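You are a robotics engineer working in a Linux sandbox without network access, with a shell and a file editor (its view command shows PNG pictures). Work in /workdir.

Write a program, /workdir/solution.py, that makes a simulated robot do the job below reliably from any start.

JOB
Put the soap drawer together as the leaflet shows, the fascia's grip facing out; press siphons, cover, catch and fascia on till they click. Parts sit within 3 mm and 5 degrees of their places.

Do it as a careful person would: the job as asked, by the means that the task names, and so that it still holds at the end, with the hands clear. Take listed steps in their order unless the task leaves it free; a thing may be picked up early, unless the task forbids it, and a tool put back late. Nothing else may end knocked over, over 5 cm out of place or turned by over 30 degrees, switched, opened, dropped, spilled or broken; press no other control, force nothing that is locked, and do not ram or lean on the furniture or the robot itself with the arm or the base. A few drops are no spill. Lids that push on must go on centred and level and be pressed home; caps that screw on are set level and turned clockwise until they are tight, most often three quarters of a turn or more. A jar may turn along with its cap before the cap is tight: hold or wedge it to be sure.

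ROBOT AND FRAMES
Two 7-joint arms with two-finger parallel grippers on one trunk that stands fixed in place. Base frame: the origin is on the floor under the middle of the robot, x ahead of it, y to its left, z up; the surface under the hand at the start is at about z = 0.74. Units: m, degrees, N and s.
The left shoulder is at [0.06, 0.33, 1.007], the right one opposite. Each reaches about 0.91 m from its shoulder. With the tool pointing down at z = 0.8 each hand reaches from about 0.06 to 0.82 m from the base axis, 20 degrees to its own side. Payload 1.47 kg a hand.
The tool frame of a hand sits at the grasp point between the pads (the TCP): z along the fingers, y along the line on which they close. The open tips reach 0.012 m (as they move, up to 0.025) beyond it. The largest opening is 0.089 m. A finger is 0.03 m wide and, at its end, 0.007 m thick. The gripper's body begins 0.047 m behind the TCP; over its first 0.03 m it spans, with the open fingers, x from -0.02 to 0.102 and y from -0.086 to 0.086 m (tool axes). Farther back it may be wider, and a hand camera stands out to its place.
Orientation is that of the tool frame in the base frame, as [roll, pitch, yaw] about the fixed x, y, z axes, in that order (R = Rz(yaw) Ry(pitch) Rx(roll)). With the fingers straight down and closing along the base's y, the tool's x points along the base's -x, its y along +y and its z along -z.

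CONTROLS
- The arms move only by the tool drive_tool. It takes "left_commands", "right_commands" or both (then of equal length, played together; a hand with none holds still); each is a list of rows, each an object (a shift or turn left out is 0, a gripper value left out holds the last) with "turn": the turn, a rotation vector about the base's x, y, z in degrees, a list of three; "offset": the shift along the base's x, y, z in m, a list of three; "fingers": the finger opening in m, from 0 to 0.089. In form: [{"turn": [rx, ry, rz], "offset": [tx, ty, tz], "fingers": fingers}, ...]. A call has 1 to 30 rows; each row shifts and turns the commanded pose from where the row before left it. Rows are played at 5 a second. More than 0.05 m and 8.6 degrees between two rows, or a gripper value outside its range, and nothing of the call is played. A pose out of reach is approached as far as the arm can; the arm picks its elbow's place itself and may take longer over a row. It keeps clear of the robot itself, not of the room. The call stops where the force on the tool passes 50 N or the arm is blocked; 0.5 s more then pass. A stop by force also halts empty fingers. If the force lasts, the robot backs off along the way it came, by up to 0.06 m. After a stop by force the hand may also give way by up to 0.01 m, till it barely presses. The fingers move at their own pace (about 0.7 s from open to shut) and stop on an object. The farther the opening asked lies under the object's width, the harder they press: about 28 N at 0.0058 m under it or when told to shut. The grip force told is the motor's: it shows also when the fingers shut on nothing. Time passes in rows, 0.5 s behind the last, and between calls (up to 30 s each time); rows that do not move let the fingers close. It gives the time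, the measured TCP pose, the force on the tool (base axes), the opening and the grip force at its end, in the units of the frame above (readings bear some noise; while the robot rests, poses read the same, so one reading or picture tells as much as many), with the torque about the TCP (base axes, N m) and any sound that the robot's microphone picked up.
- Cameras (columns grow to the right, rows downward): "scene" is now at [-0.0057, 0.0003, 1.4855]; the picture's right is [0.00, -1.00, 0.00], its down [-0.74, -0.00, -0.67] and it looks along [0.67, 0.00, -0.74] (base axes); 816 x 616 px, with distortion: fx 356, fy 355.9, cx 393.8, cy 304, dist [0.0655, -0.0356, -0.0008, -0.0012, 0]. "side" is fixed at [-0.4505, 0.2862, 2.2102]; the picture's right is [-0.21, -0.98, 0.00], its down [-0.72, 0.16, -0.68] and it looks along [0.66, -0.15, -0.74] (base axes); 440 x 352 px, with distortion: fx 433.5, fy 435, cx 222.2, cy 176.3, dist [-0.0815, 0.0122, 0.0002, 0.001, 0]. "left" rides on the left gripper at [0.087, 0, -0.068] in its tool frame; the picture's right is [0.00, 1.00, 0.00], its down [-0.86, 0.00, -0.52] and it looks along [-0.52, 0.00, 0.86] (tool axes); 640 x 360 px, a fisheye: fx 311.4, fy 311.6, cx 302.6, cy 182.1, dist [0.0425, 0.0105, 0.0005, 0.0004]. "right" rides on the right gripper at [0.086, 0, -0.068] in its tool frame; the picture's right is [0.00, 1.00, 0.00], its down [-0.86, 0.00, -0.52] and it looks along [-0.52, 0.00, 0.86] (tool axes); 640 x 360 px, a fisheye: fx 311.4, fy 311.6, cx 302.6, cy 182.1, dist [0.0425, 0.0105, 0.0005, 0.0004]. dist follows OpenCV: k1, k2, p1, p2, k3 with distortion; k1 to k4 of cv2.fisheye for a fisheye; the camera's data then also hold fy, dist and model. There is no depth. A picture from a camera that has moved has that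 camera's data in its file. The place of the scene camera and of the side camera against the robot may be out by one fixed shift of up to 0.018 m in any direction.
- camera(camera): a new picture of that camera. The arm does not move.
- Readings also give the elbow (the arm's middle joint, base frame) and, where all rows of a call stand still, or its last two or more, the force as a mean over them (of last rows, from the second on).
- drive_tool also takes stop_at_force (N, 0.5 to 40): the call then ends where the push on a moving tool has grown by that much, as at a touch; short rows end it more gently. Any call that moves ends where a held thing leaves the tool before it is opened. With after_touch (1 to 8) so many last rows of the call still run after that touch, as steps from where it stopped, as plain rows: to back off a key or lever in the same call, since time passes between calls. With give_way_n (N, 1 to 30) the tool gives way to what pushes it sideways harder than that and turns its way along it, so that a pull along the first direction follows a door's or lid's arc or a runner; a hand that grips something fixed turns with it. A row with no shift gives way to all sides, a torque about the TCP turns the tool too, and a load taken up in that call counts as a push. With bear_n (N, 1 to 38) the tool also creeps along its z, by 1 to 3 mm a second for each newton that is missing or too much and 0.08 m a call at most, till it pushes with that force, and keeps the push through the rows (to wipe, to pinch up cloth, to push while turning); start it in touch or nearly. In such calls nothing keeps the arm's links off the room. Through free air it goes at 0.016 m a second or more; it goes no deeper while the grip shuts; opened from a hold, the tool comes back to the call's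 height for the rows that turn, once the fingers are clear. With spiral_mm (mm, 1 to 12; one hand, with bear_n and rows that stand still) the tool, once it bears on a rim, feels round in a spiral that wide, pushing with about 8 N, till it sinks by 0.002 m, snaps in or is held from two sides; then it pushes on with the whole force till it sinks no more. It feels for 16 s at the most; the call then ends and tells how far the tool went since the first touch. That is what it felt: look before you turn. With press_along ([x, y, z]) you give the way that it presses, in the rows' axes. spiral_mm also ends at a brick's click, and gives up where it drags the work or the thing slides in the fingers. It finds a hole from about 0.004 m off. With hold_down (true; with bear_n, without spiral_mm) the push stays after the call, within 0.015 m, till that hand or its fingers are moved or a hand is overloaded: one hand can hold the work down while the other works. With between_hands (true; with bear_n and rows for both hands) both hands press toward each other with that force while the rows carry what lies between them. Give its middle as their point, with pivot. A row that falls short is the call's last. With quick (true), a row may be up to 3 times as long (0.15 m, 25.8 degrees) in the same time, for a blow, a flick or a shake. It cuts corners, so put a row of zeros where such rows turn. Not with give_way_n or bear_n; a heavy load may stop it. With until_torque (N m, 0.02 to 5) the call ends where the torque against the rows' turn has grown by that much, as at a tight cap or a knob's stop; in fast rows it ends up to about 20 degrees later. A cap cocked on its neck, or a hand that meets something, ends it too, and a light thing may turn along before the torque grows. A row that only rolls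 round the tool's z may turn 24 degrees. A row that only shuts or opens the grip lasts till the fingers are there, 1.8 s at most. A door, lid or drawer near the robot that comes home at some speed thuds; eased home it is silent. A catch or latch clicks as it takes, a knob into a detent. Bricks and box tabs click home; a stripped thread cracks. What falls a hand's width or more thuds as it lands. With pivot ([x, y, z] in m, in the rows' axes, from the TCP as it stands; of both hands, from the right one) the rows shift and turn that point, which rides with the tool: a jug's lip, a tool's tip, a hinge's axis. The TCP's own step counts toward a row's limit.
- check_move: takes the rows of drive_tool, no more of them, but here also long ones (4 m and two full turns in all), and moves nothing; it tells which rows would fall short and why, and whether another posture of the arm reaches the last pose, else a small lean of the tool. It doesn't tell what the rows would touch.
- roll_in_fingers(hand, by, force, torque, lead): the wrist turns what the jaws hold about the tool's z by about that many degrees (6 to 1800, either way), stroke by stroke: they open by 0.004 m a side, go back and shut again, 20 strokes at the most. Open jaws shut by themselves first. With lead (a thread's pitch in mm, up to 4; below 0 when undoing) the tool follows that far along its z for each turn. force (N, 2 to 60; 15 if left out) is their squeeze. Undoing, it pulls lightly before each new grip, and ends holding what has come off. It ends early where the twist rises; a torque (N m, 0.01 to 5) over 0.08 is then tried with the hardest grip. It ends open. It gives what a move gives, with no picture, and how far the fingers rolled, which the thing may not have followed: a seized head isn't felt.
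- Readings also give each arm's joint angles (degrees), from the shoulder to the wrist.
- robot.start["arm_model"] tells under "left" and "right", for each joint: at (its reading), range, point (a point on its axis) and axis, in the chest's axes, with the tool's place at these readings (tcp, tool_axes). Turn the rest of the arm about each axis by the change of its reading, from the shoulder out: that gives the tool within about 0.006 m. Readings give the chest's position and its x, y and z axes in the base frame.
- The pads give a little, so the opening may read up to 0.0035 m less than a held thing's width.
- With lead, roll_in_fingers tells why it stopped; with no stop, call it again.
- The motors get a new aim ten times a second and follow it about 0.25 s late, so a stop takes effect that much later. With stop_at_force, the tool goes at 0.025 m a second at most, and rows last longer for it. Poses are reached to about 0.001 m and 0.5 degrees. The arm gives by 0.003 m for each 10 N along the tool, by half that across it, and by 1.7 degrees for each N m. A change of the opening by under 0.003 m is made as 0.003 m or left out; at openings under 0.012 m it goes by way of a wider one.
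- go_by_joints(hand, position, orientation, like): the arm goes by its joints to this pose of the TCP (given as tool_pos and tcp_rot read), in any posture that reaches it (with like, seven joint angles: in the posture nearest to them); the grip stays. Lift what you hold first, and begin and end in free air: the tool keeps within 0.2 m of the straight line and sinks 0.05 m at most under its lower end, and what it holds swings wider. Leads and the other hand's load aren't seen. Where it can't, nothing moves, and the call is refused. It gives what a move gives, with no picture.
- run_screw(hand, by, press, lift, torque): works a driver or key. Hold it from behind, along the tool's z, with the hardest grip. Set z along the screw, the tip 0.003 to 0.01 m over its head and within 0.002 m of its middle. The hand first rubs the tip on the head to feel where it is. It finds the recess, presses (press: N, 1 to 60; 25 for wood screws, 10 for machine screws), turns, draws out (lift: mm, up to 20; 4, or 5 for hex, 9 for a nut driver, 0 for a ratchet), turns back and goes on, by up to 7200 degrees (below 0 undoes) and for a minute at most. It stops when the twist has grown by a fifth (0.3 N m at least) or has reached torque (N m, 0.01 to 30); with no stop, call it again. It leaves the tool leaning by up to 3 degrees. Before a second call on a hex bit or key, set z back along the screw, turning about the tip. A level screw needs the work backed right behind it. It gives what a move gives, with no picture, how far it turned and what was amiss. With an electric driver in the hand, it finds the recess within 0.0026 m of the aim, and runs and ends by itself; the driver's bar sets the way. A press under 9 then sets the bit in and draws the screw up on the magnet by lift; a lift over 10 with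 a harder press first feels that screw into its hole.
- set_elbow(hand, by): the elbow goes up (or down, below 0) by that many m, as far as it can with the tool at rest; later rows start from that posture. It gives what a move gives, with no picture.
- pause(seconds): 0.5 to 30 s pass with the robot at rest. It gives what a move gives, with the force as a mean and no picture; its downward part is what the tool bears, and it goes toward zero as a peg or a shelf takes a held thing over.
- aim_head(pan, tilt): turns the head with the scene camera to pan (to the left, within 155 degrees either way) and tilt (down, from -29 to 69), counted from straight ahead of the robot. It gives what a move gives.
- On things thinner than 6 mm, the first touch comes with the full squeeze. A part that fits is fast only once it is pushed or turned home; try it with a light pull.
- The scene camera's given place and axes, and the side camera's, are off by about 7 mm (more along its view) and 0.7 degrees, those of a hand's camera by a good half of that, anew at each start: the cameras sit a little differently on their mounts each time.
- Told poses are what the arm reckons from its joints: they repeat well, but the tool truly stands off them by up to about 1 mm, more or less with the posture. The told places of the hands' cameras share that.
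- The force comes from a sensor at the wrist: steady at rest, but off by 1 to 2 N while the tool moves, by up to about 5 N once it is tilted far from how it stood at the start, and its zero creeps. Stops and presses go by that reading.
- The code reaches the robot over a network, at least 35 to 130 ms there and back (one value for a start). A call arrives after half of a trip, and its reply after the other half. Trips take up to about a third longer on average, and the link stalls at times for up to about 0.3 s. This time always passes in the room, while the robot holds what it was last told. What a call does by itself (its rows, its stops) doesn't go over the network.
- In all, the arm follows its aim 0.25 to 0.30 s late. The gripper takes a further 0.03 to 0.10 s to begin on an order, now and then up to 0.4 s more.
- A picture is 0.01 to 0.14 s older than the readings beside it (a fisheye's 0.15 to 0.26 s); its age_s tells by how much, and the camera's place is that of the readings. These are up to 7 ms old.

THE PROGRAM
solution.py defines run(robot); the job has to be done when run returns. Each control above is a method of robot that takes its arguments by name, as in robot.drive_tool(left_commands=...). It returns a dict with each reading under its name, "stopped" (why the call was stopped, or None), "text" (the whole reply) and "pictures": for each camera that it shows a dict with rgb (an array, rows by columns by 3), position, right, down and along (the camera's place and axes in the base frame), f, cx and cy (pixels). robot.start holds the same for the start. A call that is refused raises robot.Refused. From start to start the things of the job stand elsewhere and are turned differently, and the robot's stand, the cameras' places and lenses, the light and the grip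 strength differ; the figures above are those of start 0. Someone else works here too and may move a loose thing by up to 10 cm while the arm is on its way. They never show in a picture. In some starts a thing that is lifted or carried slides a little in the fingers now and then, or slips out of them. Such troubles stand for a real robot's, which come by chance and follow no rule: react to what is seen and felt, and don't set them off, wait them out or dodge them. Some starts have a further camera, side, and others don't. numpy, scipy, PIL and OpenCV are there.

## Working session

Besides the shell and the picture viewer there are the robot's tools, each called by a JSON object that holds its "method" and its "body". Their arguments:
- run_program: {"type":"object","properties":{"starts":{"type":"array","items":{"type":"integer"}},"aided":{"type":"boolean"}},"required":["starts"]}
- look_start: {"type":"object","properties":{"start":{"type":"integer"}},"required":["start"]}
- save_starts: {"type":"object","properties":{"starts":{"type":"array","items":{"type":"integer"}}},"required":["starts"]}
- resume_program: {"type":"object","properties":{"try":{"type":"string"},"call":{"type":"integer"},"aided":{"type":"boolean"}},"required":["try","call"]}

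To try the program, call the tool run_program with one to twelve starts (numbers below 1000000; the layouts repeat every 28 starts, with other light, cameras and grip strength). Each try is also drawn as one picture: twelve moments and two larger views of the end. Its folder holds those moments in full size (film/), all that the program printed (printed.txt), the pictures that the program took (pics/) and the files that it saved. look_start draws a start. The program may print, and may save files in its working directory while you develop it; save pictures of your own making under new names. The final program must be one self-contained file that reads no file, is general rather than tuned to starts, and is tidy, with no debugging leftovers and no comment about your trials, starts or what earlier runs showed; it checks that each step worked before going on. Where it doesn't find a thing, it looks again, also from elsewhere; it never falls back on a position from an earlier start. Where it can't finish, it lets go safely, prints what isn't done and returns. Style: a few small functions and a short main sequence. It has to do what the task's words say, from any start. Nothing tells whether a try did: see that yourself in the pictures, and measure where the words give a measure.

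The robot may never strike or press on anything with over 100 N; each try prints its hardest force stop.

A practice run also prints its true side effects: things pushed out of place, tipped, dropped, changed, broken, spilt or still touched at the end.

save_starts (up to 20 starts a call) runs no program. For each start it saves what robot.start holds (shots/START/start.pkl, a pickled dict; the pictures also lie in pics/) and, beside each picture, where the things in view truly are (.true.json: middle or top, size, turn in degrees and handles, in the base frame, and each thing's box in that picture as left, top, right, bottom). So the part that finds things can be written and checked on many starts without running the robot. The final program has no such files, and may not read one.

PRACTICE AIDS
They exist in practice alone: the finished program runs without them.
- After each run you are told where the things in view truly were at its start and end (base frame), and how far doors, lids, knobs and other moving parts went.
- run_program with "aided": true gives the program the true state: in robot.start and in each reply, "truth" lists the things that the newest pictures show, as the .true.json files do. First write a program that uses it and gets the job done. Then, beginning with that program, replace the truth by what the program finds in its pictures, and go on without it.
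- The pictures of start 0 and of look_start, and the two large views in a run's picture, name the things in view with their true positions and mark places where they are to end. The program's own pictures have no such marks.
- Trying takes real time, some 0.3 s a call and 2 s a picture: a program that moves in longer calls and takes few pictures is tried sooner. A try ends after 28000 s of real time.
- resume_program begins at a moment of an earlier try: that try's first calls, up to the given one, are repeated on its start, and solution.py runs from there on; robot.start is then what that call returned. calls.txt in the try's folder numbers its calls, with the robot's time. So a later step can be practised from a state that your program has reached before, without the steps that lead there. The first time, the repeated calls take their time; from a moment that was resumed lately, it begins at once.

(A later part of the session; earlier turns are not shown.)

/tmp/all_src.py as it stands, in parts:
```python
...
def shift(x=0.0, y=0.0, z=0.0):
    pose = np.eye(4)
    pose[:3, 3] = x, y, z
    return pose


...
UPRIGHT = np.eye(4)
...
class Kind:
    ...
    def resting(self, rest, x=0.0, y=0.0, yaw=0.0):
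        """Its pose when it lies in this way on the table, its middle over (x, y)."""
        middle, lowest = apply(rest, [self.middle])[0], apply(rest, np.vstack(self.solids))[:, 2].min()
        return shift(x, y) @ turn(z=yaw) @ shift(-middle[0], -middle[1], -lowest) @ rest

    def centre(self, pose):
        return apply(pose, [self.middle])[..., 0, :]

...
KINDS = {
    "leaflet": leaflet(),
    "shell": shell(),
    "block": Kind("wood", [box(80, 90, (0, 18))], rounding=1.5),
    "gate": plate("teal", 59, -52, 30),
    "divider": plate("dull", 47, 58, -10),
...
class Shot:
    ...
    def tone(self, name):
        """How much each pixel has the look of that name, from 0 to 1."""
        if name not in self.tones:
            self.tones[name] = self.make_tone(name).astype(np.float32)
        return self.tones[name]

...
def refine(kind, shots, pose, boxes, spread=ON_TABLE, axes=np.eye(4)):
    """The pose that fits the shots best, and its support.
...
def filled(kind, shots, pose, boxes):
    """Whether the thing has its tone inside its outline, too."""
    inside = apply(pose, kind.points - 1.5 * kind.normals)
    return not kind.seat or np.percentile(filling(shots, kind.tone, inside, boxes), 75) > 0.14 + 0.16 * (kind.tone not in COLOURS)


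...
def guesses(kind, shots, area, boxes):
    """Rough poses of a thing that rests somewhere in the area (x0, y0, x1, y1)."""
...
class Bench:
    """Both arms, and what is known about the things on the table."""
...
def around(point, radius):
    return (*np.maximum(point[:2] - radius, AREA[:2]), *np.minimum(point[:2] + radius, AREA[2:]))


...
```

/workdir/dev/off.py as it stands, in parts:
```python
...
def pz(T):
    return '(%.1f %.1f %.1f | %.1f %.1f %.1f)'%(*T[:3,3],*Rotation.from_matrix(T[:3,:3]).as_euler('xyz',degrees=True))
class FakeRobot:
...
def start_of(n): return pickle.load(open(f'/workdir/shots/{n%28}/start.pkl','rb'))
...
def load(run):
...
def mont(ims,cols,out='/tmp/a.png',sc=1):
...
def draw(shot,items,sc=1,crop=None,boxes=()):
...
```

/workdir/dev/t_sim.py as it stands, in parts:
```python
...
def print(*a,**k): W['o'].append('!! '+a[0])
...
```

{"method": "run_program", "body": {"starts": [84,85,86,87,88,89,90,91,92,93,94,95]}}

```text
start 84: the program ran to its end; ended at 587 s after 268 calls; force stops 0; side effects: none; picture: runs/014_start84/film.png
truly, at the start (base frame, m): soap drawer shell middle [0.674, 0.087, 0.766], turned 92.0 degrees; liquid gate middle [0.599, 0.267, 0.778], turned -97.0 degrees; prewash divider middle [0.642, 0.262, 0.778], turned -97.0 degrees; blue siphon middle [0.543, -0.101, 0.75], turned 121.0 degrees; green siphon middle [0.587, -0.224, 0.752], turned 93.0 degrees; softener cover middle [0.73, -0.239, 0.753], turned -70.0 degrees; release catch middle [0.628, -0.114, 0.749], turned -177.0 degrees; drawer fascia middle [0.84, 0.292, 0.751], turned 91.0 degrees; slotted block middle [0.62, 0.264, 0.749], turned -7.0 degrees
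truly, at the end (base frame, m): soap drawer shell middle [0.498, 0.059, 0.766], turned 92.0 degrees; liquid gate middle [0.458, 0.005, 0.778], turned -88.0 degrees; prewash divider middle [0.494, 0.117, 0.778], turned -88.0 degrees; blue siphon middle [0.537, 0.067, 0.767], turned 106.0 degrees; green siphon middle [0.443, 0.063, 0.767], turned -105.0 degrees; softener cover middle [0.647, -0.085, 0.754], turned 144.0 degrees; release catch middle [0.629, -0.122, 0.749], turned 165.0 degrees; drawer fascia middle [0.84, 0.292, 0.751], turned 91.0 degrees; soap drawer leaflet middle [0.956, -0.065, 0.873], turned -95.0 degrees; slotted block middle [0.62, 0.264, 0.749], turned -7.0 degrees
Trying again, as the cover slipped out of the fingers.
CRASH TypeError("can't multiply sequence by non-int of type 'numpy.bool'")

start 85: the program ran to its end; ended at 652 s after 311 calls; force stops 0; side effects: none; picture: runs/014_start85/film.png
truly, at the start (base frame, m): soap drawer shell middle [0.695, 0.05, 0.766], turned -150.0 degrees; liquid gate middle [0.542, 0.285, 0.778], turned -60.0 degrees; prewash divider middle [0.58, 0.307, 0.778], turned -60.0 degrees; blue siphon middle [0.72, 0.388, 0.75], turned -27.0 degrees; green siphon middle [0.694, -0.229, 0.752], turned 177.0 degrees; softener cover middle [0.574, -0.219, 0.753], turned -118.0 degrees; release catch middle [0.477, 0.043, 0.749], turned 16.0 degrees; drawer fascia middle [0.908, 0.33, 0.751], turned -21.0 degrees; slotted block middle [0.561, 0.296, 0.749], turned 30.0 degrees
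truly, at the end (base frame, m): soap drawer shell middle [0.413, -0.083, 0.766], turned -120.0 degrees; liquid gate middle [0.475, -0.059, 0.778], turned -120.0 degrees; prewash divider middle [0.385, -0.134, 0.778], turned -120.0 degrees; blue siphon middle [0.375, -0.068, 0.767], turned 27.0 degrees; green siphon middle [0.456, -0.115, 0.767], turned -45.0 degrees; softener cover middle [0.374, -0.067, 0.797], turned -120.0 degrees; release catch middle [0.477, 0.043, 0.749], turned 16.0 degrees; drawer fascia middle [0.908, 0.33, 0.751], turned -21.0 degrees; slotted block middle [0.561, 0.296, 0.749], turned 30.0 degrees
CRASH TypeError("can't multiply sequence by non-int of type 'numpy.bool'")

start 86: the program ran to its end; ended at 896 s after 393 calls; force stops 0; side effects: none; picture: runs/014_start86/film.png
truly, at the start (base frame, m): soap drawer shell middle [0.648, -0.031, 0.766], turned -86.0 degrees; liquid gate middle [0.656, 0.279, 0.778], turned -99.0 degrees; prewash divider middle [0.699, 0.272, 0.778], turned -99.0 degrees; blue siphon middle [0.447, 0.137, 0.75], turned 97.0 degrees; green siphon middle [0.609, -0.234, 0.752], turned 138.0 degrees; softener cover middle [0.402, 0.04, 0.753], turned 37.0 degrees; release catch middle [0.52, -0.226, 0.749], turned -70.0 degrees; drawer fascia middle [0.639, 0.151, 0.751], turned -164.0 degrees; slotted block middle [0.677, 0.275, 0.749], turned -9.0 degrees
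truly, at the end (base frame, m): soap drawer shell middle [0.41, 0.33, 0.766], turned -86.0 degrees; liquid gate middle [0.449, 0.384, 0.778], turned -86.0 degrees; prewash divider middle [0.417, 0.272, 0.778], turned -86.0 degrees; green siphon middle [0.465, 0.327, 0.767], turned -22.0 degrees; softener cover middle [0.37, 0.321, 0.797], turned 94.0 degrees; release catch middle [0.518, 0.331, 0.791], turned -86.0 degrees; drawer fascia middle [0.299, 0.322, 0.782], turned -86.0 degrees
The soap drawer is together.

start 87: the program ran to its end; ended at 892 s after 387 calls; force stops 0; side effects: none; picture: runs/014_start87/film.png
truly, at the start (base frame, m): soap drawer shell middle [0.516, 0.068, 0.766], turned 66.0 degrees; liquid gate middle [0.592, 0.283, 0.778], turned -109.0 degrees; prewash divider middle [0.633, 0.269, 0.778], turned -109.0 degrees; blue siphon middle [0.643, 0.397, 0.75], turned 125.0 degrees; green siphon middle [0.453, -0.18, 0.752], turned -118.0 degrees; softener cover middle [0.622, -0.172, 0.753], turned -69.0 degrees; release catch middle [0.586, -0.332, 0.749], turned -27.0 degrees; drawer fascia middle [0.817, 0.316, 0.751], turned -40.0 degrees; slotted block middle [0.612, 0.276, 0.749], turned -19.0 degrees
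truly, at the end (base frame, m): soap drawer shell middle [0.525, 0.07, 0.766], turned 65.0 degrees; liquid gate middle [0.465, 0.04, 0.778], turned -115.0 degrees; prewash divider middle [0.548, 0.124, 0.778], turned -114.0 degrees; blue siphon middle [0.564, 0.059, 0.767], turned -38.0 degrees; green siphon middle [0.478, 0.098, 0.767], turned -41.0 degrees; softener cover middle [0.565, 0.059, 0.797], turned 66.0 degrees; release catch middle [0.43, 0.12, 0.791], turned -114.0 degrees; drawer fascia middle [0.626, 0.024, 0.782], turned 65.0 degrees; slotted block middle [0.612, 0.276, 0.749], turned -19.0 degrees
Trying again, as the blue siphon slipped out of the fingers.
The soap drawer is together.

start 88: the program ran to its end; ended at 900 s after 395 calls; force stops 0; side effects: none; picture: runs/014_start88/film.png
truly, at the start (base frame, m): soap drawer shell middle [0.519, -0.038, 0.766], turned 152.0 degrees; liquid gate middle [0.578, 0.24, 0.778], turned -111.0 degrees; prewash divider middle [0.619, 0.225, 0.778], turned -111.0 degrees; blue siphon middle [0.736, 0.251, 0.75], turned -22.0 degrees; green siphon middle [0.492, -0.23, 0.752], turned 98.0 degrees; softener cover middle [0.726, -0.109, 0.753], turned -147.0 degrees; release catch middle [0.708, -0.243, 0.749], turned 91.0 degrees; drawer fascia middle [0.768, 0.074, 0.751], turned 67.0 degrees; slotted block middle [0.599, 0.232, 0.749], turned -21.0 degrees
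truly, at the end (base frame, m): soap drawer shell middle [0.529, -0.036, 0.766], turned 152.0 degrees; liquid gate middle [0.555, -0.098, 0.778], turned 152.0 degrees; prewash divider middle [0.477, -0.011, 0.778], turned -28.0 degrees; green siphon middle [0.498, -0.081, 0.767], turned 15.0 degrees; softener cover middle [0.543, 0.003, 0.797], turned 152.0 degrees; release catch middle [0.473, -0.128, 0.791], turned -29.0 degrees; drawer fascia middle [0.582, 0.062, 0.782], turned 152.0 degrees
The soap drawer is together.

start 89: the program ran to its end; ended at 845 s after 372 calls; force stops 0; side effects: none; picture: runs/014_start89/film.png
truly, at the start (base frame, m): soap drawer shell middle [0.56, -0.001, 0.766], turned 107.0 degrees; liquid gate middle [0.65, 0.356, 0.778], turned -102.0 degrees; prewash divider middle [0.693, 0.348, 0.778], turned -102.0 degrees; blue siphon middle [0.603, 0.235, 0.75], turned -152.0 degrees; green siphon middle [0.677, -0.313, 0.752], turned 65.0 degrees; softener cover middle [0.539, -0.249, 0.753], turned -132.0 degrees; release catch middle [0.683, -0.188, 0.749], turned 19.0 degrees; drawer fascia middle [0.815, 0.237, 0.751], turned 31.0 degrees
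truly, at the end (base frame, m): soap drawer shell middle [0.574, 0.003, 0.766], turned 106.0 degrees; liquid gate middle [0.549, -0.058, 0.778], turned -74.0 degrees; prewash divider middle [0.556, 0.058, 0.778], turned -73.0 degrees; blue siphon middle [0.611, 0.02, 0.767], turned 116.0 degrees; green siphon middle [0.521, -0.006, 0.767], turned -61.0 degrees; softener cover middle [0.612, 0.021, 0.797], turned -74.0 degrees; release catch middle [0.47, -0.021, 0.791], turned 106.0 degrees; drawer fascia middle [0.681, 0.035, 0.782], turned 106.0 degrees; slotted block middle [0.672, 0.352, 0.749], turned -12.0 degrees
Trying again, as the green siphon slipped out of the fingers.
The soap drawer is together.

start 90: the program ran to its end; ended at 858 s after 372 calls; force stops 0; side effects: none; picture: runs/014_start90/film.png
truly, at the start (base frame, m): soap drawer shell middle [0.628, -0.041, 0.766], turned -96.0 degrees; liquid gate middle [0.598, 0.123, 0.778], turned -66.0 degrees; prewash divider middle [0.638, 0.141, 0.778], turned -66.0 degrees; blue siphon middle [0.412, -0.013, 0.75], turned 147.0 degrees; green siphon middle [0.469, -0.217, 0.752], turned -75.0 degrees; softener cover middle [0.733, -0.24, 0.753], turned 134.0 degrees; release catch middle [0.551, -0.291, 0.749], turned -161.0 degrees; drawer fascia middle [0.857, 0.238, 0.751], turned 137.0 degrees; slotted block middle [0.618, 0.132, 0.749], turned 24.0 degrees
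truly, at the end (base frame, m): soap drawer shell middle [0.411, 0.128, 0.766], turned -95.0 degrees; liquid gate middle [0.458, 0.176, 0.778], turned -95.0 degrees; prewash divider middle [0.408, 0.07, 0.778], turned -95.0 degrees; green siphon middle [0.465, 0.117, 0.767], turned -20.0 degrees; softener cover middle [0.37, 0.126, 0.797], turned -95.0 degrees; release catch middle [0.517, 0.112, 0.791], turned -95.0 degrees; drawer fascia middle [0.3, 0.138, 0.782], turned -95.0 degrees
The soap drawer is together.

start 91: the program ran to its end; ended at 349 s after 156 calls; force stops 0; side effects: none; picture: runs/014_start91/film.png
truly, at the start (base frame, m): soap drawer shell middle [0.426, -0.032, 0.766], turned -110.0 degrees; liquid gate middle [0.589, 0.259, 0.778], turned -77.0 degrees; prewash divider middle [0.632, 0.269, 0.778], turned -77.0 degrees; blue siphon middle [0.673, 0.069, 0.75], turned 164.0 degrees; green siphon middle [0.66, -0.095, 0.752], turned -28.0 degrees; softener cover middle [0.476, -0.299, 0.753], turned -80.0 degrees; release catch middle [0.655, -0.011, 0.749], turned 175.0 degrees; drawer fascia middle [0.808, 0.194, 0.751], turned -87.0 degrees; slotted block middle [0.611, 0.264, 0.749], turned 13.0 degrees
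truly, at the end (base frame, m): soap drawer shell middle [0.427, -0.034, 0.766], turned -110.0 degrees; liquid gate middle [0.589, 0.259, 0.778], turned -77.0 degrees; prewash divider middle [0.632, 0.269, 0.778], turned -77.0 degrees; blue siphon middle [0.521, 0.192, 0.758], turned 150.0 degrees; green siphon middle [0.476, -0.058, 0.767], turned 109.0 degrees; softener cover middle [0.476, -0.299, 0.753], turned -80.0 degrees; release catch middle [0.655, -0.011, 0.749], turned 175.0 degrees; drawer fascia middle [0.808, 0.194, 0.751], turned -87.0 degrees; slotted block middle [0.611, 0.264, 0.749], turned 13.0 degrees
CRASH TypeError("can't multiply sequence by non-int of type 'numpy.bool'")

start 92: the program ran to its end; ended at 651 s after 311 calls; force stops 0; side effects: none; picture: runs/014_start92/film.png
truly, at the start (base frame, m): soap drawer shell middle [0.697, 0.079, 0.766], turned 93.0 degrees; liquid gate middle [0.729, 0.244, 0.778], turned -85.0 degrees; prewash divider middle [0.773, 0.248, 0.778], turned -85.0 degrees; blue siphon middle [0.613, 0.288, 0.75], turned 145.0 degrees; green siphon middle [0.572, -0.214, 0.752], turned 152.0 degrees; softener cover middle [0.738, -0.108, 0.753], turned -55.0 degrees; release catch middle [0.521, -0.016, 0.749], turned -7.0 degrees; drawer fascia middle [0.441, 0.207, 0.751], turned -25.0 degrees; slotted block middle [0.751, 0.246, 0.749], turned 5.0 degrees
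truly, at the end (base frame, m): soap drawer shell middle [0.435, -0.1, 0.766], turned 33.0 degrees; liquid gate middle [0.369, -0.093, 0.778], turned -147.0 degrees; prewash divider middle [0.483, -0.067, 0.778], turned -147.0 degrees; green siphon middle [0.411, -0.051, 0.767], turned -162.0 degrees; softener cover middle [0.463, -0.132, 0.797], turned 33.0 degrees; release catch middle [0.521, -0.016, 0.749], turned -7.0 degrees; drawer fascia middle [0.441, 0.207, 0.751], turned -25.0 degrees; slotted block middle [0.75, 0.246, 0.749], turned 5.0 degrees
CRASH TypeError("can't multiply sequence by non-int of type 'numpy.bool'")

start 93: the program ran to its end; ended at 821 s after 381 calls; force stops 0; side effects: none; picture: runs/014_start93/film.png
truly, at the start (base frame, m): soap drawer shell middle [0.565, 0.086, 0.766], turned -89.0 degrees; liquid gate middle [0.644, 0.422, 0.778], turned -101.0 degrees; prewash divider middle [0.687, 0.413, 0.778], turned -101.0 degrees; blue siphon middle [0.597, 0.289, 0.75], turned -123.0 degrees; green siphon middle [0.65, -0.083, 0.752], turned 176.0 degrees; softener cover middle [0.537, -0.113, 0.753], turned 24.0 degrees; release catch middle [0.441, -0.179, 0.749], turned -73.0 degrees; drawer fascia middle [0.759, 0.169, 0.751], turned 80.0 degrees
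truly, at the end (base frame, m): soap drawer shell middle [0.576, 0.083, 0.766], turned -89.0 degrees; liquid gate middle [0.617, 0.136, 0.778], turned -89.0 degrees; prewash divider middle [0.578, 0.026, 0.778], turned -89.0 degrees; green siphon middle [0.63, 0.078, 0.767], turned 31.0 degrees; softener cover middle [0.534, 0.077, 0.797], turned 91.0 degrees; release catch middle [0.683, 0.079, 0.791], turned 91.0 degrees; drawer fascia middle [0.464, 0.082, 0.782], turned -89.0 degrees; slotted block middle [0.665, 0.417, 0.749], turned -12.0 degrees
The soap drawer is together.

start 94: the program ran to its end; ended at 466 s after 215 calls; force stops 0; side effects: none; picture: runs/014_start94/film.png
truly, at the start (base frame, m): soap drawer shell middle [0.452, 0.103, 0.766], turned 63.0 degrees; liquid gate middle [0.683, 0.278, 0.778], turned -103.0 degrees; prewash divider middle [0.726, 0.268, 0.778], turned -103.0 degrees; blue siphon middle [0.866, 0.29, 0.75], turned 160.0 degrees; green siphon middle [0.547, -0.081, 0.752], turned 137.0 degrees; softener cover middle [0.661, -0.299, 0.753], turned 7.0 degrees; release catch middle [0.459, -0.205, 0.749], turned 177.0 degrees; drawer fascia middle [0.475, 0.398, 0.751], turned 33.0 degrees; slotted block middle [0.704, 0.273, 0.749], turned -13.0 degrees
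truly, at the end (base frame, m): soap drawer shell middle [0.454, 0.1, 0.766], turned 64.0 degrees; liquid gate middle [0.683, 0.278, 0.778], turned -103.0 degrees; prewash divider middle [0.726, 0.268, 0.778], turned -103.0 degrees; blue siphon middle [0.493, 0.088, 0.768], turned 27.0 degrees; green siphon middle [0.409, 0.129, 0.767], turned -52.0 degrees; softener cover middle [0.661, -0.299, 0.753], turned 7.0 degrees; release catch middle [0.459, -0.205, 0.749], turned 177.0 degrees; drawer fascia middle [0.475, 0.398, 0.751], turned 33.0 degrees; slotted block middle [0.704, 0.273, 0.749], turned -13.0 degrees; soap drawer leaflet middle [0.873, -0.08, 0.873], turned -77.0 degrees
Trying again, as the blue siphon did not end in its seat.
CRASH TypeError("can't multiply sequence by non-int of type 'numpy.bool'")

start 95: the program ran to its end; ended at 768 s after 335 calls; force stops 0; side effects: none; picture: runs/014_start95/film.png
truly, at the start (base frame, m): soap drawer shell middle [0.513, -0.057, 0.766], turned 2.0 degrees; liquid gate middle [0.53, 0.143, 0.778], turned -75.0 degrees; prewash divider middle [0.573, 0.154, 0.778], turned -75.0 degrees; blue siphon middle [0.592, 0.302, 0.75], turned 61.0 degrees; green siphon middle [0.65, -0.446, 0.752], turned -104.0 degrees; softener cover middle [0.708, -0.085, 0.753], turned -107.0 degrees; release catch middle [0.53, -0.322, 0.749], turned 156.0 degrees; drawer fascia middle [0.813, 0.187, 0.751], turned 50.0 degrees; slotted block middle [0.551, 0.148, 0.749], turned 15.0 degrees
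truly, at the end (base frame, m): soap drawer shell middle [0.521, -0.053, 0.766], turned 2.0 degrees; liquid gate middle [0.468, -0.013, 0.778], turned -178.0 degrees; prewash divider middle [0.579, -0.05, 0.778], turned 2.0 degrees; green siphon middle [0.525, 0.001, 0.767], turned -21.0 degrees; softener cover middle [0.528, -0.094, 0.797], turned -178.0 degrees; release catch middle [0.523, 0.054, 0.791], turned -178.0 degrees; drawer fascia middle [0.524, -0.165, 0.782], turned 2.0 degrees
The soap drawer is together.
```

```bash
cd /workdir/runs; for s in 84 85 91 92 94; do grep -A30 CRASH 014_start$s/log.txt | grep -B3 TypeError | cut -c1-170 | head -3; done; cat /tmp/tumble.txt
```

```text
  File "solution.py", line 1833, in _upd
    dbg('  see'+' ANY'*anyhow,name,' | '.join('s%.2f/%.2f t%.0f'%(o.support,o.score,np.degrees(np.arccos(np.clip(o.pose[2,2],-1,1)))) for o in r[:4]),r and '(%.1f %.1f %.
                ~~~~~~^~~~~~~
  File "solution.py", line 1833, in _upd
    dbg('  see'+' ANY'*anyhow,name,' | '.join('s%.2f/%.2f t%.0f'%(o.support,o.score,np.degrees(np.arccos(np.clip(o.pose[2,2],-1,1)))) for o in r[:4]),r and '(%.1f %.1f %.
                ~~~~~~^~~~~~~
  File "solution.py", line 1833, in _upd
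    dbg('  see'+' ANY'*anyhow,name,' | '.join('s%.2f/%.2f t%.0f'%(o.support,o.score,np.degrees(np.arccos(np.clip(o.pose[2,2],-1,1)))) for o in r[:4]),r and '(%.1f %.1f %.
                ~~~~~~^~~~~~~
  File "solution.py", line 1833, in _upd
    dbg('  see'+' ANY'*anyhow,name,' | '.join('s%.2f/%.2f t%.0f'%(o.support,o.score,np.degrees(np.arccos(np.clip(o.pose[2,2],-1,1)))) for o in r[:4]),r and '(%.1f %.1f %.
                ~~~~~~^~~~~~~
  File "solution.py", line 1833, in _upd
    dbg('  see'+' ANY'*anyhow,name,' | '.join('s%.2f/%.2f t%.0f'%(o.support,o.score,np.degrees(np.arccos(np.clip(o.pose[2,2],-1,1)))) for o in r[:4]),r and '(%.1f %.1f %.
                ~~~~~~^~~~~~~
59.26  divider     z  3 t 88 ------------------------ | s0.59 c0.53 d  3 t 90 n1 21s
59.31  gate    IN  z  7 t 88 s0.21 c0.21 d 11 t 90 n1 | s0.55 c0.49 d  1 t 93 n1 19s
59.41  catch       z 12 t 90 ------------------------ | s0.47 c0.41 d299 t 75 n12 25s
59.46  cover   IN  z 65 t  0 ------------------------ | s0.52 c0.46 d  2 t  1 n1 17s
62.42  divider     z 23 t 90 ------------------------ | s0.29 c0.23 d315 t168 n5 21s
62.47  gate        z  3 t 88 s0.20 c0.20 d  9 t 90 n1 | s0.75 c0.69 d  2 t 89 n1 23s
62.57  catch   IN  z 13 t 90 s0.54 c0.54 d  4 t180 n8 3s
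62.62  cover   IN  z 24 t128 ------------------------ | ------------------------ 17s
62.75  fascia  IN  z 64 t 90 s0.34 c0.34 d 79 t 87 n3 | s0.70 c0.64 d  2 t 90 n4 17s
64.27  blue si IN  z 22 t  0 s0.34 c0.34 d  1 t  0 n4 | s0.66 c0.60 d 11 t 27 n3 18s
64.32  divider     z  3 t 88 ------------------------ | s0.16 c0.10 d335 t112 n1 25s
64.48  cover   IN  z 65 t  0 ------------------------ | s0.60 c0.54 d  1 t  1 n1 18s
64.61  fascia      z 11 t 87 s0.96 c0.90 d  2 t 87 n1 2s
66.27  blue si IN  z 22 t  0 s0.50 c0.50 d  1 t  0 n1 2s
66.35  gate    IN  z 40 t 21 ------------------------ | s0.47 c0.41 d  4 t 17 n4 29s
66.45  catch   IN  z 18 t 90 s0.24 c0.24 d 17 t 90 n3 | s0.37 c0.31 d  3 t 38 n6 45s
68.51  divider     z  3 t 88 s0.68 c0.68 d  0 t 90 n1 3s
68.58  gate        z  6 t 91 ------------------------ | s0.78 c0.72 d  1 t 92 n1 33s
68.68  catch       z 13 t  0 s0.76 c0.76 d  1 t  0 n2 7s
68.73  cover   IN  z 17 t180 ------------------------ | s0.25 c0.19 d 49 t 74 n6 29s
68.86  fascia      z 36 t  0 s0.85 c0.85 d  1 t  0 n1 3s
69.30  blue si     z 18 t  0 s0.67 c0.67 d  1 t  0 n1 1s
69.35  divider     z  3 t 88 ------------------------ | s0.76 c0.70 d  2 t 87 n1 38s
69.40  gate    IN  z  7 t 88 s0.62 c0.62 d  2 t 90 n1 4s
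69.51  catch   IN  z 16 t 90 s0.63 c0.63 d  1 t 90 n3 5s
69.56  cover       z 39 t 29 s0.29 c0.29 d 27 t  0 n1 | s0.66 c0.60 d  2 t 30 n1 34s
74.20  green s IN  z 22 t  0 s0.53 c0.53 d  1 t  0 n1 1s
74.31  blue si IN  z 22 t  0 s0.54 c0.54 d  1 t  0 n1 1s
74.36  divider     z  3 t 88 s0.72 c0.72 d  1 t 90 n1 3s
74.44  gate        z  6 t 90 s0.26 c0.26 d  9 t 90 n1 | s0.79 c0.73 d  1 t 90 n1 33s
74.54  catch   IN  z 17 t  0 s0.64 c0.64 d  2 t 90 n3 8s
74.59  cover   IN  z 49 t 40 ------------------------ | s0.26 c0.20 d 48 t 80 n6 162s
74.72  fascia  IN  z 98 t 16 s0.25 c0.25 d131 t  0 n2 | s0.76 c0.70 d  1 t 16 n2 205s
75.20  green s     z 18 t  0 s0.63 c0.63 d  1 t  0 n1 5s
75.31  divider     z  3 t 88 s0.68 c0.68 d  2 t 90 n1 6s
75.37  gate    IN  z 52 t 76 ------------------------ | s0.62 c0.56 d  2 t 78 n1 46s
75.47  catch   IN  z 17 t  0 s0.48 c0.48 d  2 t 90 n8 3s
75.52  cover   IN  z 25 t 22 s0.30 c0.30 d  9 t  0 n1 | s0.30 c0.30 d  9 t  0 n3 12s
75.65  fascia  IN  z 88 t  0 ------------------------ | s0.64 c0.58 d  2 t  0 n4 14s
76.19  green s IN  z 16 t 90 s0.64 c0.64 d  1 t 90 n2 1s
76.27  blue si IN  z 16 t 96 s0.59 c0.59 d  3 t 90 n2 1s
76.32  divider IN  z 31 t136 ------------------------ | ------------------------ 16s
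76.39  gate        z 29 t 90 ------------------------ | s0.47 c0.41 d 17 t165 n7 39s
76.50  catch   IN  z 16 t 90 s0.62 c0.62 d  2 t 90 n7 3s
76.55  cover   IN  z 65 t  0 ------------------------ | s0.59 c0.53 d  2 t  1 n1 12s
76.74  fascia      z 36 t  0 s0.57 c0.57 d  0 t  0 n2 2s
78.19  green s IN  z 28 t  0 ------------------------ | s0.60 c0.54 d  1 t174 n2 14s
78.29  gate    IN  z 56 t 63 ------------------------ | s0.45 c0.39 d  1 t 63 n1 37s
78.39  catch       z  9 t 90 s0.74 c0.74 d  1 t 90 n3 6s
78.44  cover   IN  z 65 t  0 ------------------------ | s0.57 c0.51 d  0 t  2 n1 69s
78.58  fascia      z 12 t 90 s0.94 c1.09 d  1 t 90 n1 4s
79.19  green s IN  z 44 t 60 ------------------------ | s0.76 c0.70 d  2 t120 n2 40s
79.33  divider     z  3 t 88 ------------------------ | s0.47 c0.41 d100 t138 n4 19s
79.38  gate        z 15 t 75 s0.26 c0.26 d 12 t 90 n2 | s0.81 c0.75 d  1 t 76 n1 71s
79.48  catch   IN  z 17 t  0 s0.64 c0.64 d  2 t  0 n3 6s
```

```bash
cd /workdir/runs; cut -c1-170 014_start93/log.txt | grep -v "touch\|refit\|hold " | head -90; tail -2 014_start93/log.txt
```

```text
[  0|c0|p-1] SURVEY 90
[ 28|c21|p3]   see leaflet s0.72/0.72 t0 (924.4 34.3 131) y-91 sure 
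[ 28|c21|p3]   see shell s0.66/1.24 t0 (577.7 88.9 25) y-89 sure 
[ 36|c26|p4]   see shell s0.68/1.51 t0 (578.0 87.9 25) y-90 sure 
[ 43|c30|p5]   see shell s0.76/1.06 t0 (580.0 86.0 25) y-90 sure 
[ 48|c34|p6]   see shell s0.69/1.41 t0 (578.1 84.8 25) y-89 sure 
[ 60|c39|p7]   see shell s0.62/1.02 t0 (576.3 86.6 25) y-90 sure 
[ 60|c39|p7] mount right True 4 (0.5 1.9 -1.1 | 0.0 -0.1 0.1) table 739.99 (577.9 86.2 0.0 | -0.0 0.0 -89.6) sup 0.88
[ 72|c45|p8]   see shell s0.90/1.20 t0 (577.3 89.0 25) y-89 sure 
[ 79|c49|p9]   see shell s0.81/1.11 t0 (574.8 86.3 25) y-90 sure 
[ 85|c53|p10]   see shell s0.87/1.58 t0 (577.6 85.0 25) y-90 sure 
[ 96|c58|p11]   see shell s0.85/1.35 t0 (579.0 87.4 25) y-89 sure 
[ 96|c58|p11] mount left True 4 (1.3 -1.2 -1.4 | 0.1 -0.1 -0.1) table 740.00 (576.9 86.9 0.0 | -0.0 0.0 -89.4) sup 0.88
[ 96|c58|p11]   see leaflet s0.65/0.65 t0 (925.4 32.2 131) y-91 sure 
[ 96|c58|p11]   see block s0.83/0.83 t0 (665.6 418.7 9) y79 sure 
[ 96|c58|p11]   see block s0.83/1.13 t0 (665.6 418.7 9) y79 sure 
[ 96|c58|p11]   see gate s0.50/0.80 t0 (644.7 422.2 39) y78 sure 
[ 96|c58|p11]   see block s0.83/1.13 t0 (665.6 418.8 9) y79 sure 
[ 96|c58|p11]   see divider s0.55/0.85 t0 (684.5 410.6 39) y77 sure 
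[ 96|c58|p11]   see cover s0.74/0.74 t0 (538.5 -112.9 13) y24 sure 
[ 96|c58|p11]   see fascia s0.84/0.84 t90 | s0.79/0.79 t87 (760.6 169.9 11) y80  
[ 96|c58|p11]   see green siphon s0.78/0.78 t90 | s0.77/0.77 t90 (651.8 -82.4 12) y88  
[ 96|c58|p11]   see blue siphon s0.85/0.85 t90 | s0.84/0.84 t90 (596.8 289.7 10) y-33  
[ 96|c58|p11]   see catch s0.76/0.92 t90 | s0.77/0.77 t90 (441.6 -178.7 9) y-68  
[137|c64|p12]   see green siphon s0.85/0.85 t90 (649.7 -83.0 12) y-93 sure 
[137|c64|p12] MOVE green siphon r c2.7 lean 28>62 w24 g0.7 at(380,-90)
[185|c84|p14]   see green siphon s0.75/1.05 t0 (379.9 -88.8 18) y-120 sure 
[185|c84|p14] INSERT green siphon l c0.2 lean 0>0 w24 g0.0 at(619,81)
[216|c101|p16]     left drive_tool stopped: None ['heard: snap']
[219|c103|p16] DONE green siphon   
[224|c107|p17]   see blue siphon s0.87/0.87 t90 (596.0 288.5 10) y-32 sure 
[224|c107|p17] MOVE blue siphon l c2.6 lean 0>0 w20 g0.0 at(576,309)
[252|c125|p19]   see blue siphon s0.85/1.15 t90 (559.1 301.1 10) y-60 sure 
[252|c125|p19] MOVE blue siphon l c2.8 lean 28>62 w20 g0.7 at(560,300)
[298|c143|p21]   see blue siphon s0.80/1.10 t0 (559.4 299.9 18) y-2 sure 
[298|c143|p21] INSERT blue siphon l c0.3 lean 0>0 w20 g0.0 at(525,80)
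[346|c168|p24]     left drive_tool stopped: None ['heard: snap']
[350|c170|p24] DONE blue siphon   
[357|c174|p25]   see block s0.89/0.89 t0 (665.5 418.0 9) y-101 sure 
[357|c174|p25]   see divider s0.58/0.88 t0 (686.8 413.6 39) y78 sure 
[357|c174|p25] INSERT divider l c0.5 lean 0>0 w28 g0.0 at(570,28)
[410|c205|p29] DONE divider DOUBT  
[414|c209|p30]   see shell s0.86/1.16 t0 (581.9 85.4 25) y-89 sure 
[429|c215|p31]   see shell s0.84/1.14 t0 (582.9 85.0 25) y-89 sure 
[429|c215|p31] SITS divider True  
[442|c221|p32]   see block s0.88/1.18 t0 (665.3 417.8 9) y-101 sure 
[442|c221|p32]   see gate s0.44/0.74 t0 (643.8 422.6 39) y-101 sure 
[442|c221|p32] INSERT gate l c0.5 lean 0>0 w28 g0.0 at(612,137)
[480|c239|p34] DONE gate DOUBT  
[483|c243|p35]   see shell s0.81/1.11 t0 (582.2 86.0 26) y-89 sure 
[483|c243|p35] SITS gate True  
[490|c247|p36]   see cover s0.65/0.65 t0 (537.7 -113.0 13) y24 sure 
[490|c247|p36] INSERT cover l c0.4 lean 0>0 w12 g0.0 at(529,79)
[524|c264|p38]     left drive_tool stopped: None ['heard: snap']
[528|c266|p38] DONE cover   
[539|c272|p39]   see catch s0.85/1.26 t90 (441.2 -179.5 9) y-73 sure 
[539|c272|p39] MOVE catch l c3.3 lean 28>62 w24 g0.7 at(410,-120)
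[609|c292|p41]   see catch s0.87/1.17 t0 (411.0 -118.9 12) y-61 sure 
[609|c292|p41] INSERT catch l c0.6 lean 0>0 w24 g0.0 at(677,81)
[648|c309|p43]     left drive_tool stopped: None ['heard: snap']
[652|c311|p43] DONE catch   
[660|c315|p44]   see fascia s0.93/0.93 t87 (759.1 169.2 13) y80 sure 
[660|c315|p44] DRAG fascia left (775.2 216.0 46.0 | 172.3 23.9 108.5) [22.4 97.5] [-26.3 108.7]
[688|c324|p45]   see fascia s0.95/1.25 t87 (735.0 277.9 13) y79 sure 
[688|c324|p45] HAND l c1.9 lean 3>35 w72 g1.2 at(540,-80) / r c1.8 lean 0>0 w22 g0.0 at(380,-120)
[769|c359|p49]   see fascia s0.94/1.24 t0 (379.7 -119.9 36) y120 sure 
[769|c359|p49] INSERT fascia r c0.5 lean 0>0 w22 g0.0 at(463,82)
[812|c377|p51]     right drive_tool stopped: stopped in row 7 (right hand): the force on the tool changed by as much as was asked; the commanded pose now l ['heard: snap'
[815|c379|p51] DONE fascia   
[821|c381|p51] seated ['green siphon', 'blue siphon', 'divider', 'gate', 'cover', 'catch', 'fascia']
[821|c381|p51] END real 3608 cpu 189
[821|c381|p51] seated ['green siphon', 'blue siphon', 'divider', 'gate', 'cover', 'catch', 'fascia']
[821|c381|p51] END real 3608 cpu 189
```

```bash
cd /workdir; sed -i "s/' ANY'\*anyhow/' ANY'*bool(anyhow)/" dev/dbg.py; pkill -f "python3 -$"; cd runs; for s in 84 85 91 92 94; do echo "== $s"; grep -B$([ $s = 94 ] && echo 22 || echo 7) -m1 CRASH 014_start$s/log.txt | cut -c1-190 | head -n -1; done
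```

```text
== 84
[521|c234|p34]   see cover s0.62/0.62 t0 (728.6 -239.5 13) y110 sure 
[521|c234|p34] INSERT cover r c0.4 lean 0>0 w12 g0.0 at(538,67)
[540|c243|p35] !! Failed: the cover slipped out of the fingers (419.3 590.1 239.9 | 179.8 0.1 0.3) (577.5 27.1 124.1 | 179.7 0.0 -4.9)
[544|c247|p36]   see shell s0.84/1.14 t0 (484.3 58.4 25) y92 sure 
[557|c253|p37]   see shell s0.77/1.07 t0 (484.5 58.8 25) y92 sure 
[564|c257|p38]   see cover  []  
[579|c263|p39]   see cover s0.27/0.27 t0 (660.7 -73.6 13) y146 sure 
== 85
[594|c287|p41]   refit line_up s0.87 [0.2 0.9 0.1] [-0.   0.1  0. ]
[601|c290|p41]   touch 5N True z 84.5 from goal [-0.2  0.1  0.8] 
[604|c291|p41]     right drive_tool stopped: stopped in row 7 (right hand): the force on the tool changed by as much as was asked; the commanded pose now l ['heard: snap']
[604|c291|p41]   touch 14N True z 83.3 from goal [ 0.2  0.4 -0.4] SNAP
[607|c293|p41] DONE cover   
[619|c299|p42]   see catch s0.73/0.73 t90 | s0.73/0.73 t90 | s0.57/0.57 t90 (478.5 43.0 9) y16  
[635|c305|p43]   see catch s0.50/0.50 t90 | s0.48/0.48 t90 | s0.45/0.45 t0 | s0.44/0.44 t90 (477.6 44.2 9) y17  
== 91
[240|c117|p18]   touch 24N False z 52.0 from goal [ 1.9 -2.4 -3. ] SNAP
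[244|c119|p18] DONE green siphon   
[260|c125|p19]   see blue siphon s0.86/0.86 t90 (672.3 69.7 10) y-106 sure 
[260|c125|p19] MOVE blue siphon r c2.9 lean 28>62 w20 g0.7 at(530,120)
[310|c138|p20]   touch 3N True z 31.9 left 4.9 
[328|c147|p21]   see blue siphon s0.58/0.58 t90 (516.4 197.4 10) y44 sure 
[336|c151|p22]   see blue siphon s0.34/0.44 t90 | s0.28/0.28 t0 (516.4 197.1 10) y41  
== 92
[602|c293|p41]   touch 14N False z 87.6 from goal [ 1.6 -1.6  0. ] 
[605|c294|p41]     right drive_tool stopped: None ['heard: snap']
[605|c294|p41]   touch 24N False z 86.3 from goal [ 4.3 -0.4 -1.3] SNAP
[609|c296|p41] DONE cover   
[617|c300|p42]   see catch s0.79/0.79 t90 | s0.79/0.79 t90 (522.3 -16.0 9) y173  
[630|c304|p43]   see catch s0.79/0.79 t90 | s0.79/0.79 t90 (522.4 -16.1 9) y173  
[639|c306|p43]   swing right [ 43.3 -20.3 -71.7 120.  -20.9  68.  -19.2]
== 94
[283|c137|p21]   see blue siphon s0.89/0.89 t90 (864.1 289.9 10) y-110 sure 
[283|c137|p21] MOVE blue siphon l c3.6 lean 35>55 w20 g0.9 at(560,300)
[336|c151|p22]   touch 3N True z 36.6 left 7.0 SNAP
[344|c157|p23]   see blue siphon s0.77/1.07 t0 (560.4 300.3 18) y-1 sure 
[344|c157|p23] INSERT blue siphon l c0.2 lean 0>0 w20 g0.0 at(491,91)
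[367|c169|p25]   hold blue siphon w19.9 s 0.78 d [0.4 0.5 0.8] [-0.2  0.1  0. ] est(491 90 78 t0) 
[367|c169|p25]   refit line_up s0.85 [-0.1 -1.8  0.2] [-0.1  0.   0.3]
[376|c172|p25]   touch 5N True z 56.6 from goal [-0.3  0.   0.3] 
[378|c173|p25]   touch 14N True z 56.5 from goal [ 0.6 -0.5  0.2] 
[381|c174|p25]   touch 24N False z 56.2 from goal [ 0.9 -0.6 -0.1] 
[385|c175|p25]   touch 34N False z 45.9 from goal [  2.4  -1.1 -10.4] 
[388|c177|p25] DONE blue siphon DOUBT  
[394|c181|p26]   see shell s0.85/1.64 t0 (443.4 105.7 26) y64 sure 
[394|c181|p26]   refit sits s0.33 [-0.3 -0.   0.3] [-0.  -0.1 -0. ]
[409|c187|p27]   see shell s0.89/1.19 t0 (443.9 104.6 26) y64 sure 
[409|c187|p27]   refit sits s0.38 [-0.1  0.2  1.2] [ 0.5  0.7 -0. ]
[409|c187|p27] SITS blue siphon False  
[409|c187|p27] !! Failed: the blue siphon did not end in its seat
[418|c193|p28]   see shell s0.93/1.23 t0 (444.0 104.5 26) y64 sure 
[433|c199|p29]   see shell s0.67/1.17 t0 (443.6 104.9 26) y64 sure 
[438|c203|p30]   see blue siphon s0.39/0.39 t0 (492.1 88.3 27) y-25 sure 
[452|c209|p31]   see blue siphon s0.30/0.60 t0 (493.6 86.5 27) y-23 sure 
```

```bash
cd /workdir/dev; cat > /tmp/v.py <<'EOF'
exec(open('/workdir/dev/off.py').read())
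ims=[]
for run,ids in (('014_start84',(38,39,40)),('014_start91',(21,22,23)),('014_start94',(26,27,30))):
    S=load(run)
    ims+=[S[i].rgb for i in ids]
mont(ims,3,sc=0.85)
EOF
python3 - < /tmp/v.py
```

```text
(no output)
```

View /tmp/a.png

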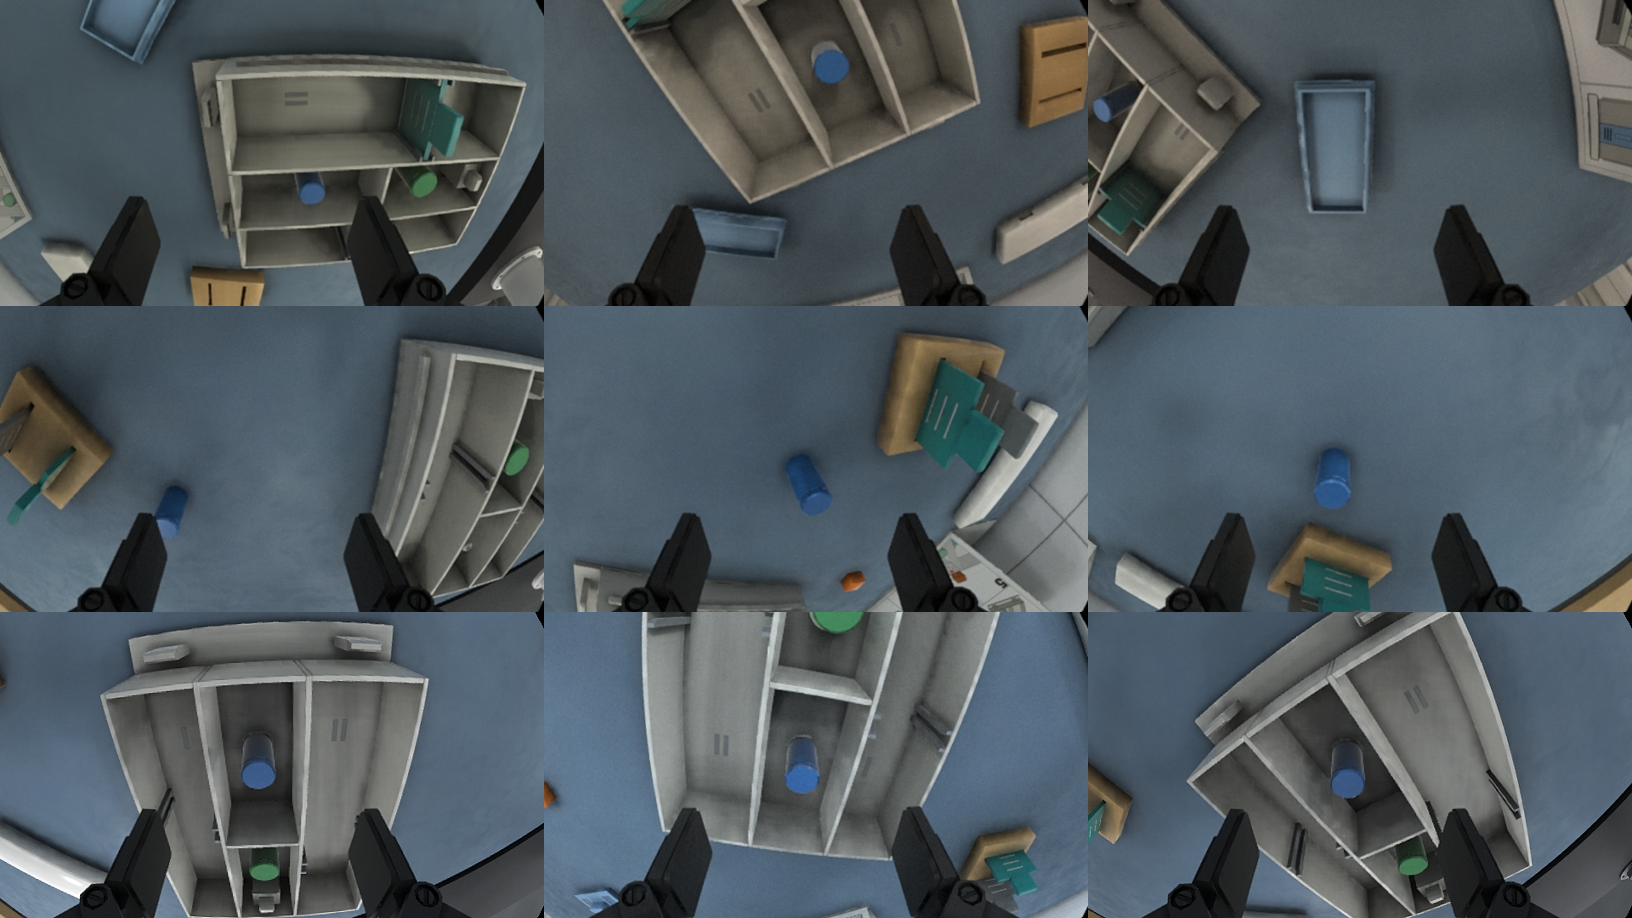

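```bash
cd /workdir/dev; cat > /tmp/v.py <<'EOF'
exec(open('/workdir/dev/off.py').read())
def bench_at(S,i,n):
    b=Bench(FakeRobot(start_of(n))); b.poses=dict(S[i].log['poses']); b.seated=dict(S[i].log['seated']); return b
S=load('014_start91'); b=bench_at(S,21,91); name='blue siphon'; k=KINDS[name]
print(pz(b.poses[name]))
boxes=b.boxes(name,margin=1)
for ids in ([21],[22],[23],[21,22],[22,23]):
    shots=[S[i] for i in ids]
    print(ids)
    for g in guesses(k,shots,around(np.array([520,170.]),138),boxes):
        p,s=refine(k,shots,g,boxes); print('   ',k.centre(g),'->',k.centre(p),'t%.0f'%np.degrees(np.arccos(p[2,2])),'s%.2f'%s,filled(k,shots,p,boxes))
ims=[]
p=k.resting(UPRIGHT,521,192)
for i in (21,22,23): ims.append(draw(S[i],[(k,p)],4,(400,400))); ims.append(cv2.resize(S[i].tone('blue'),None,fx=1,fy=1)[:400,100:500]*255)
S=load('014_start94'); b=bench_at(S,27,94)
p=b.poses['shell']@shift(*k.seat)
for i in (26,27): ims.append(draw(S[i],[(k,p)],4,(400,400),b.boxes(name))); ims.append(S[i].tone('blue')[:400,100:500]*255)
S=load('014_start84')
ims.append(cv2.resize(S[40].rgb[70:270,190:390],None,fx=2,fy=2,interpolation=cv2.INTER_CUBIC)); ims.append(cv2.resize(S[40].tone('pale')[70:270,190:390],None,fx=2,fy=2)*255)
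mont(ims,4)
EOF
python3 - < /tmp/v.py
```

```text
(530.0 120.0 0.0 | 0.0 0.0 60.0)
[21]
    [521.5 191.   10. ] -> [516.39 197.42  10.  ] t90 s0.58 True
    [521.5 191.   10. ] -> [515.64 198.51  10.  ] t90 s0.56 True
    [526.   186.5   18.25] -> [521.15 192.25  18.25] t0 s0.67 True
    [526.   186.5   18.25] -> [522.29 191.02  18.25] tnan s0.71 True
[22]
    [532.  174.5  10. ] -> [529.29 177.27  10.  ] t90 s0.44 True
    [532.  174.5  10. ] -> [528.33 178.82  10.  ] t90 s0.43 True
    [515.5 200.   10. ] -> [518.31 197.22  10.  ] t90 s0.29 True
    [515.5 200.   10. ] -> [518.02 197.8   10.  ] t90 s0.29 True
    [509.5  209.    18.25] -> [509.97 205.96  18.25] t0 s0.21 True
    [529.   180.5   18.25] -> [520.67 192.08  18.25] t0 s0.68 True
    [509.5  209.    18.25] -> [509.43 205.52  18.25] t180 s0.21 True
    [529.   180.5   18.25] -> [524.4  186.15  18.25] t180 s0.43 True
[23]
    [527.5 197.   10. ] -> [526.18 197.25  10.  ] t90 s0.50 True
    [527.5 197.   10. ] -> [525.82 196.73  10.  ] t90 s0.42 True
    [527.5  198.5   18.25] -> [520.68 192.52  18.25] t0 s0.76 True
    [511.   185.    18.25] -> [520.61 192.44  18.25] t0 s0.77 True
    [527.5  198.5   18.25] -> [519.59 191.58  18.25] t180 s0.77 True
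    [511.   185.    18.25] -> [519.53 191.54  18.25] t180 s0.78 True
[21, 22]
    [520.  192.5  10. ] -> [516.39 197.09  10.  ] t90 s0.34 True
    [520.  192.5  10. ] -> [524.03 186.88  10.  ] t90 s0.39 True
    [509.5  209.    18.25] -> [510.35 204.32  18.25] t0 s0.25 True
    [532.   179.    18.25] -> [530.05 178.94  18.25] t0 s0.25 True
    [509.5  209.    18.25] -> [510.26 204.51  18.25] t180 s0.26 True
    [532.   179.    18.25] -> [526.7  183.11  18.25] t180 s0.33 True
[22, 23]
    [526.  195.5  10. ] -> [527.04 197.11  10.  ] t90 s0.28 True
    [526.  195.5  10. ] -> [526.42 197.22  10.  ] t90 s0.24 True
    [526.   197.    18.25] -> [520.52 192.4   18.25] t0 s0.73 True
    [511.   183.5   18.25] -> [518.5  190.66  18.25] t0 s0.34 True
    [526.   197.    18.25] -> [519.92 192.21  18.25] t180 s0.60 True
    [511.   183.5   18.25] -> [519.58 191.64  18.25] t180 s0.61 True<stdin>:11: RuntimeWarning: invalid value encountered in arccos
```

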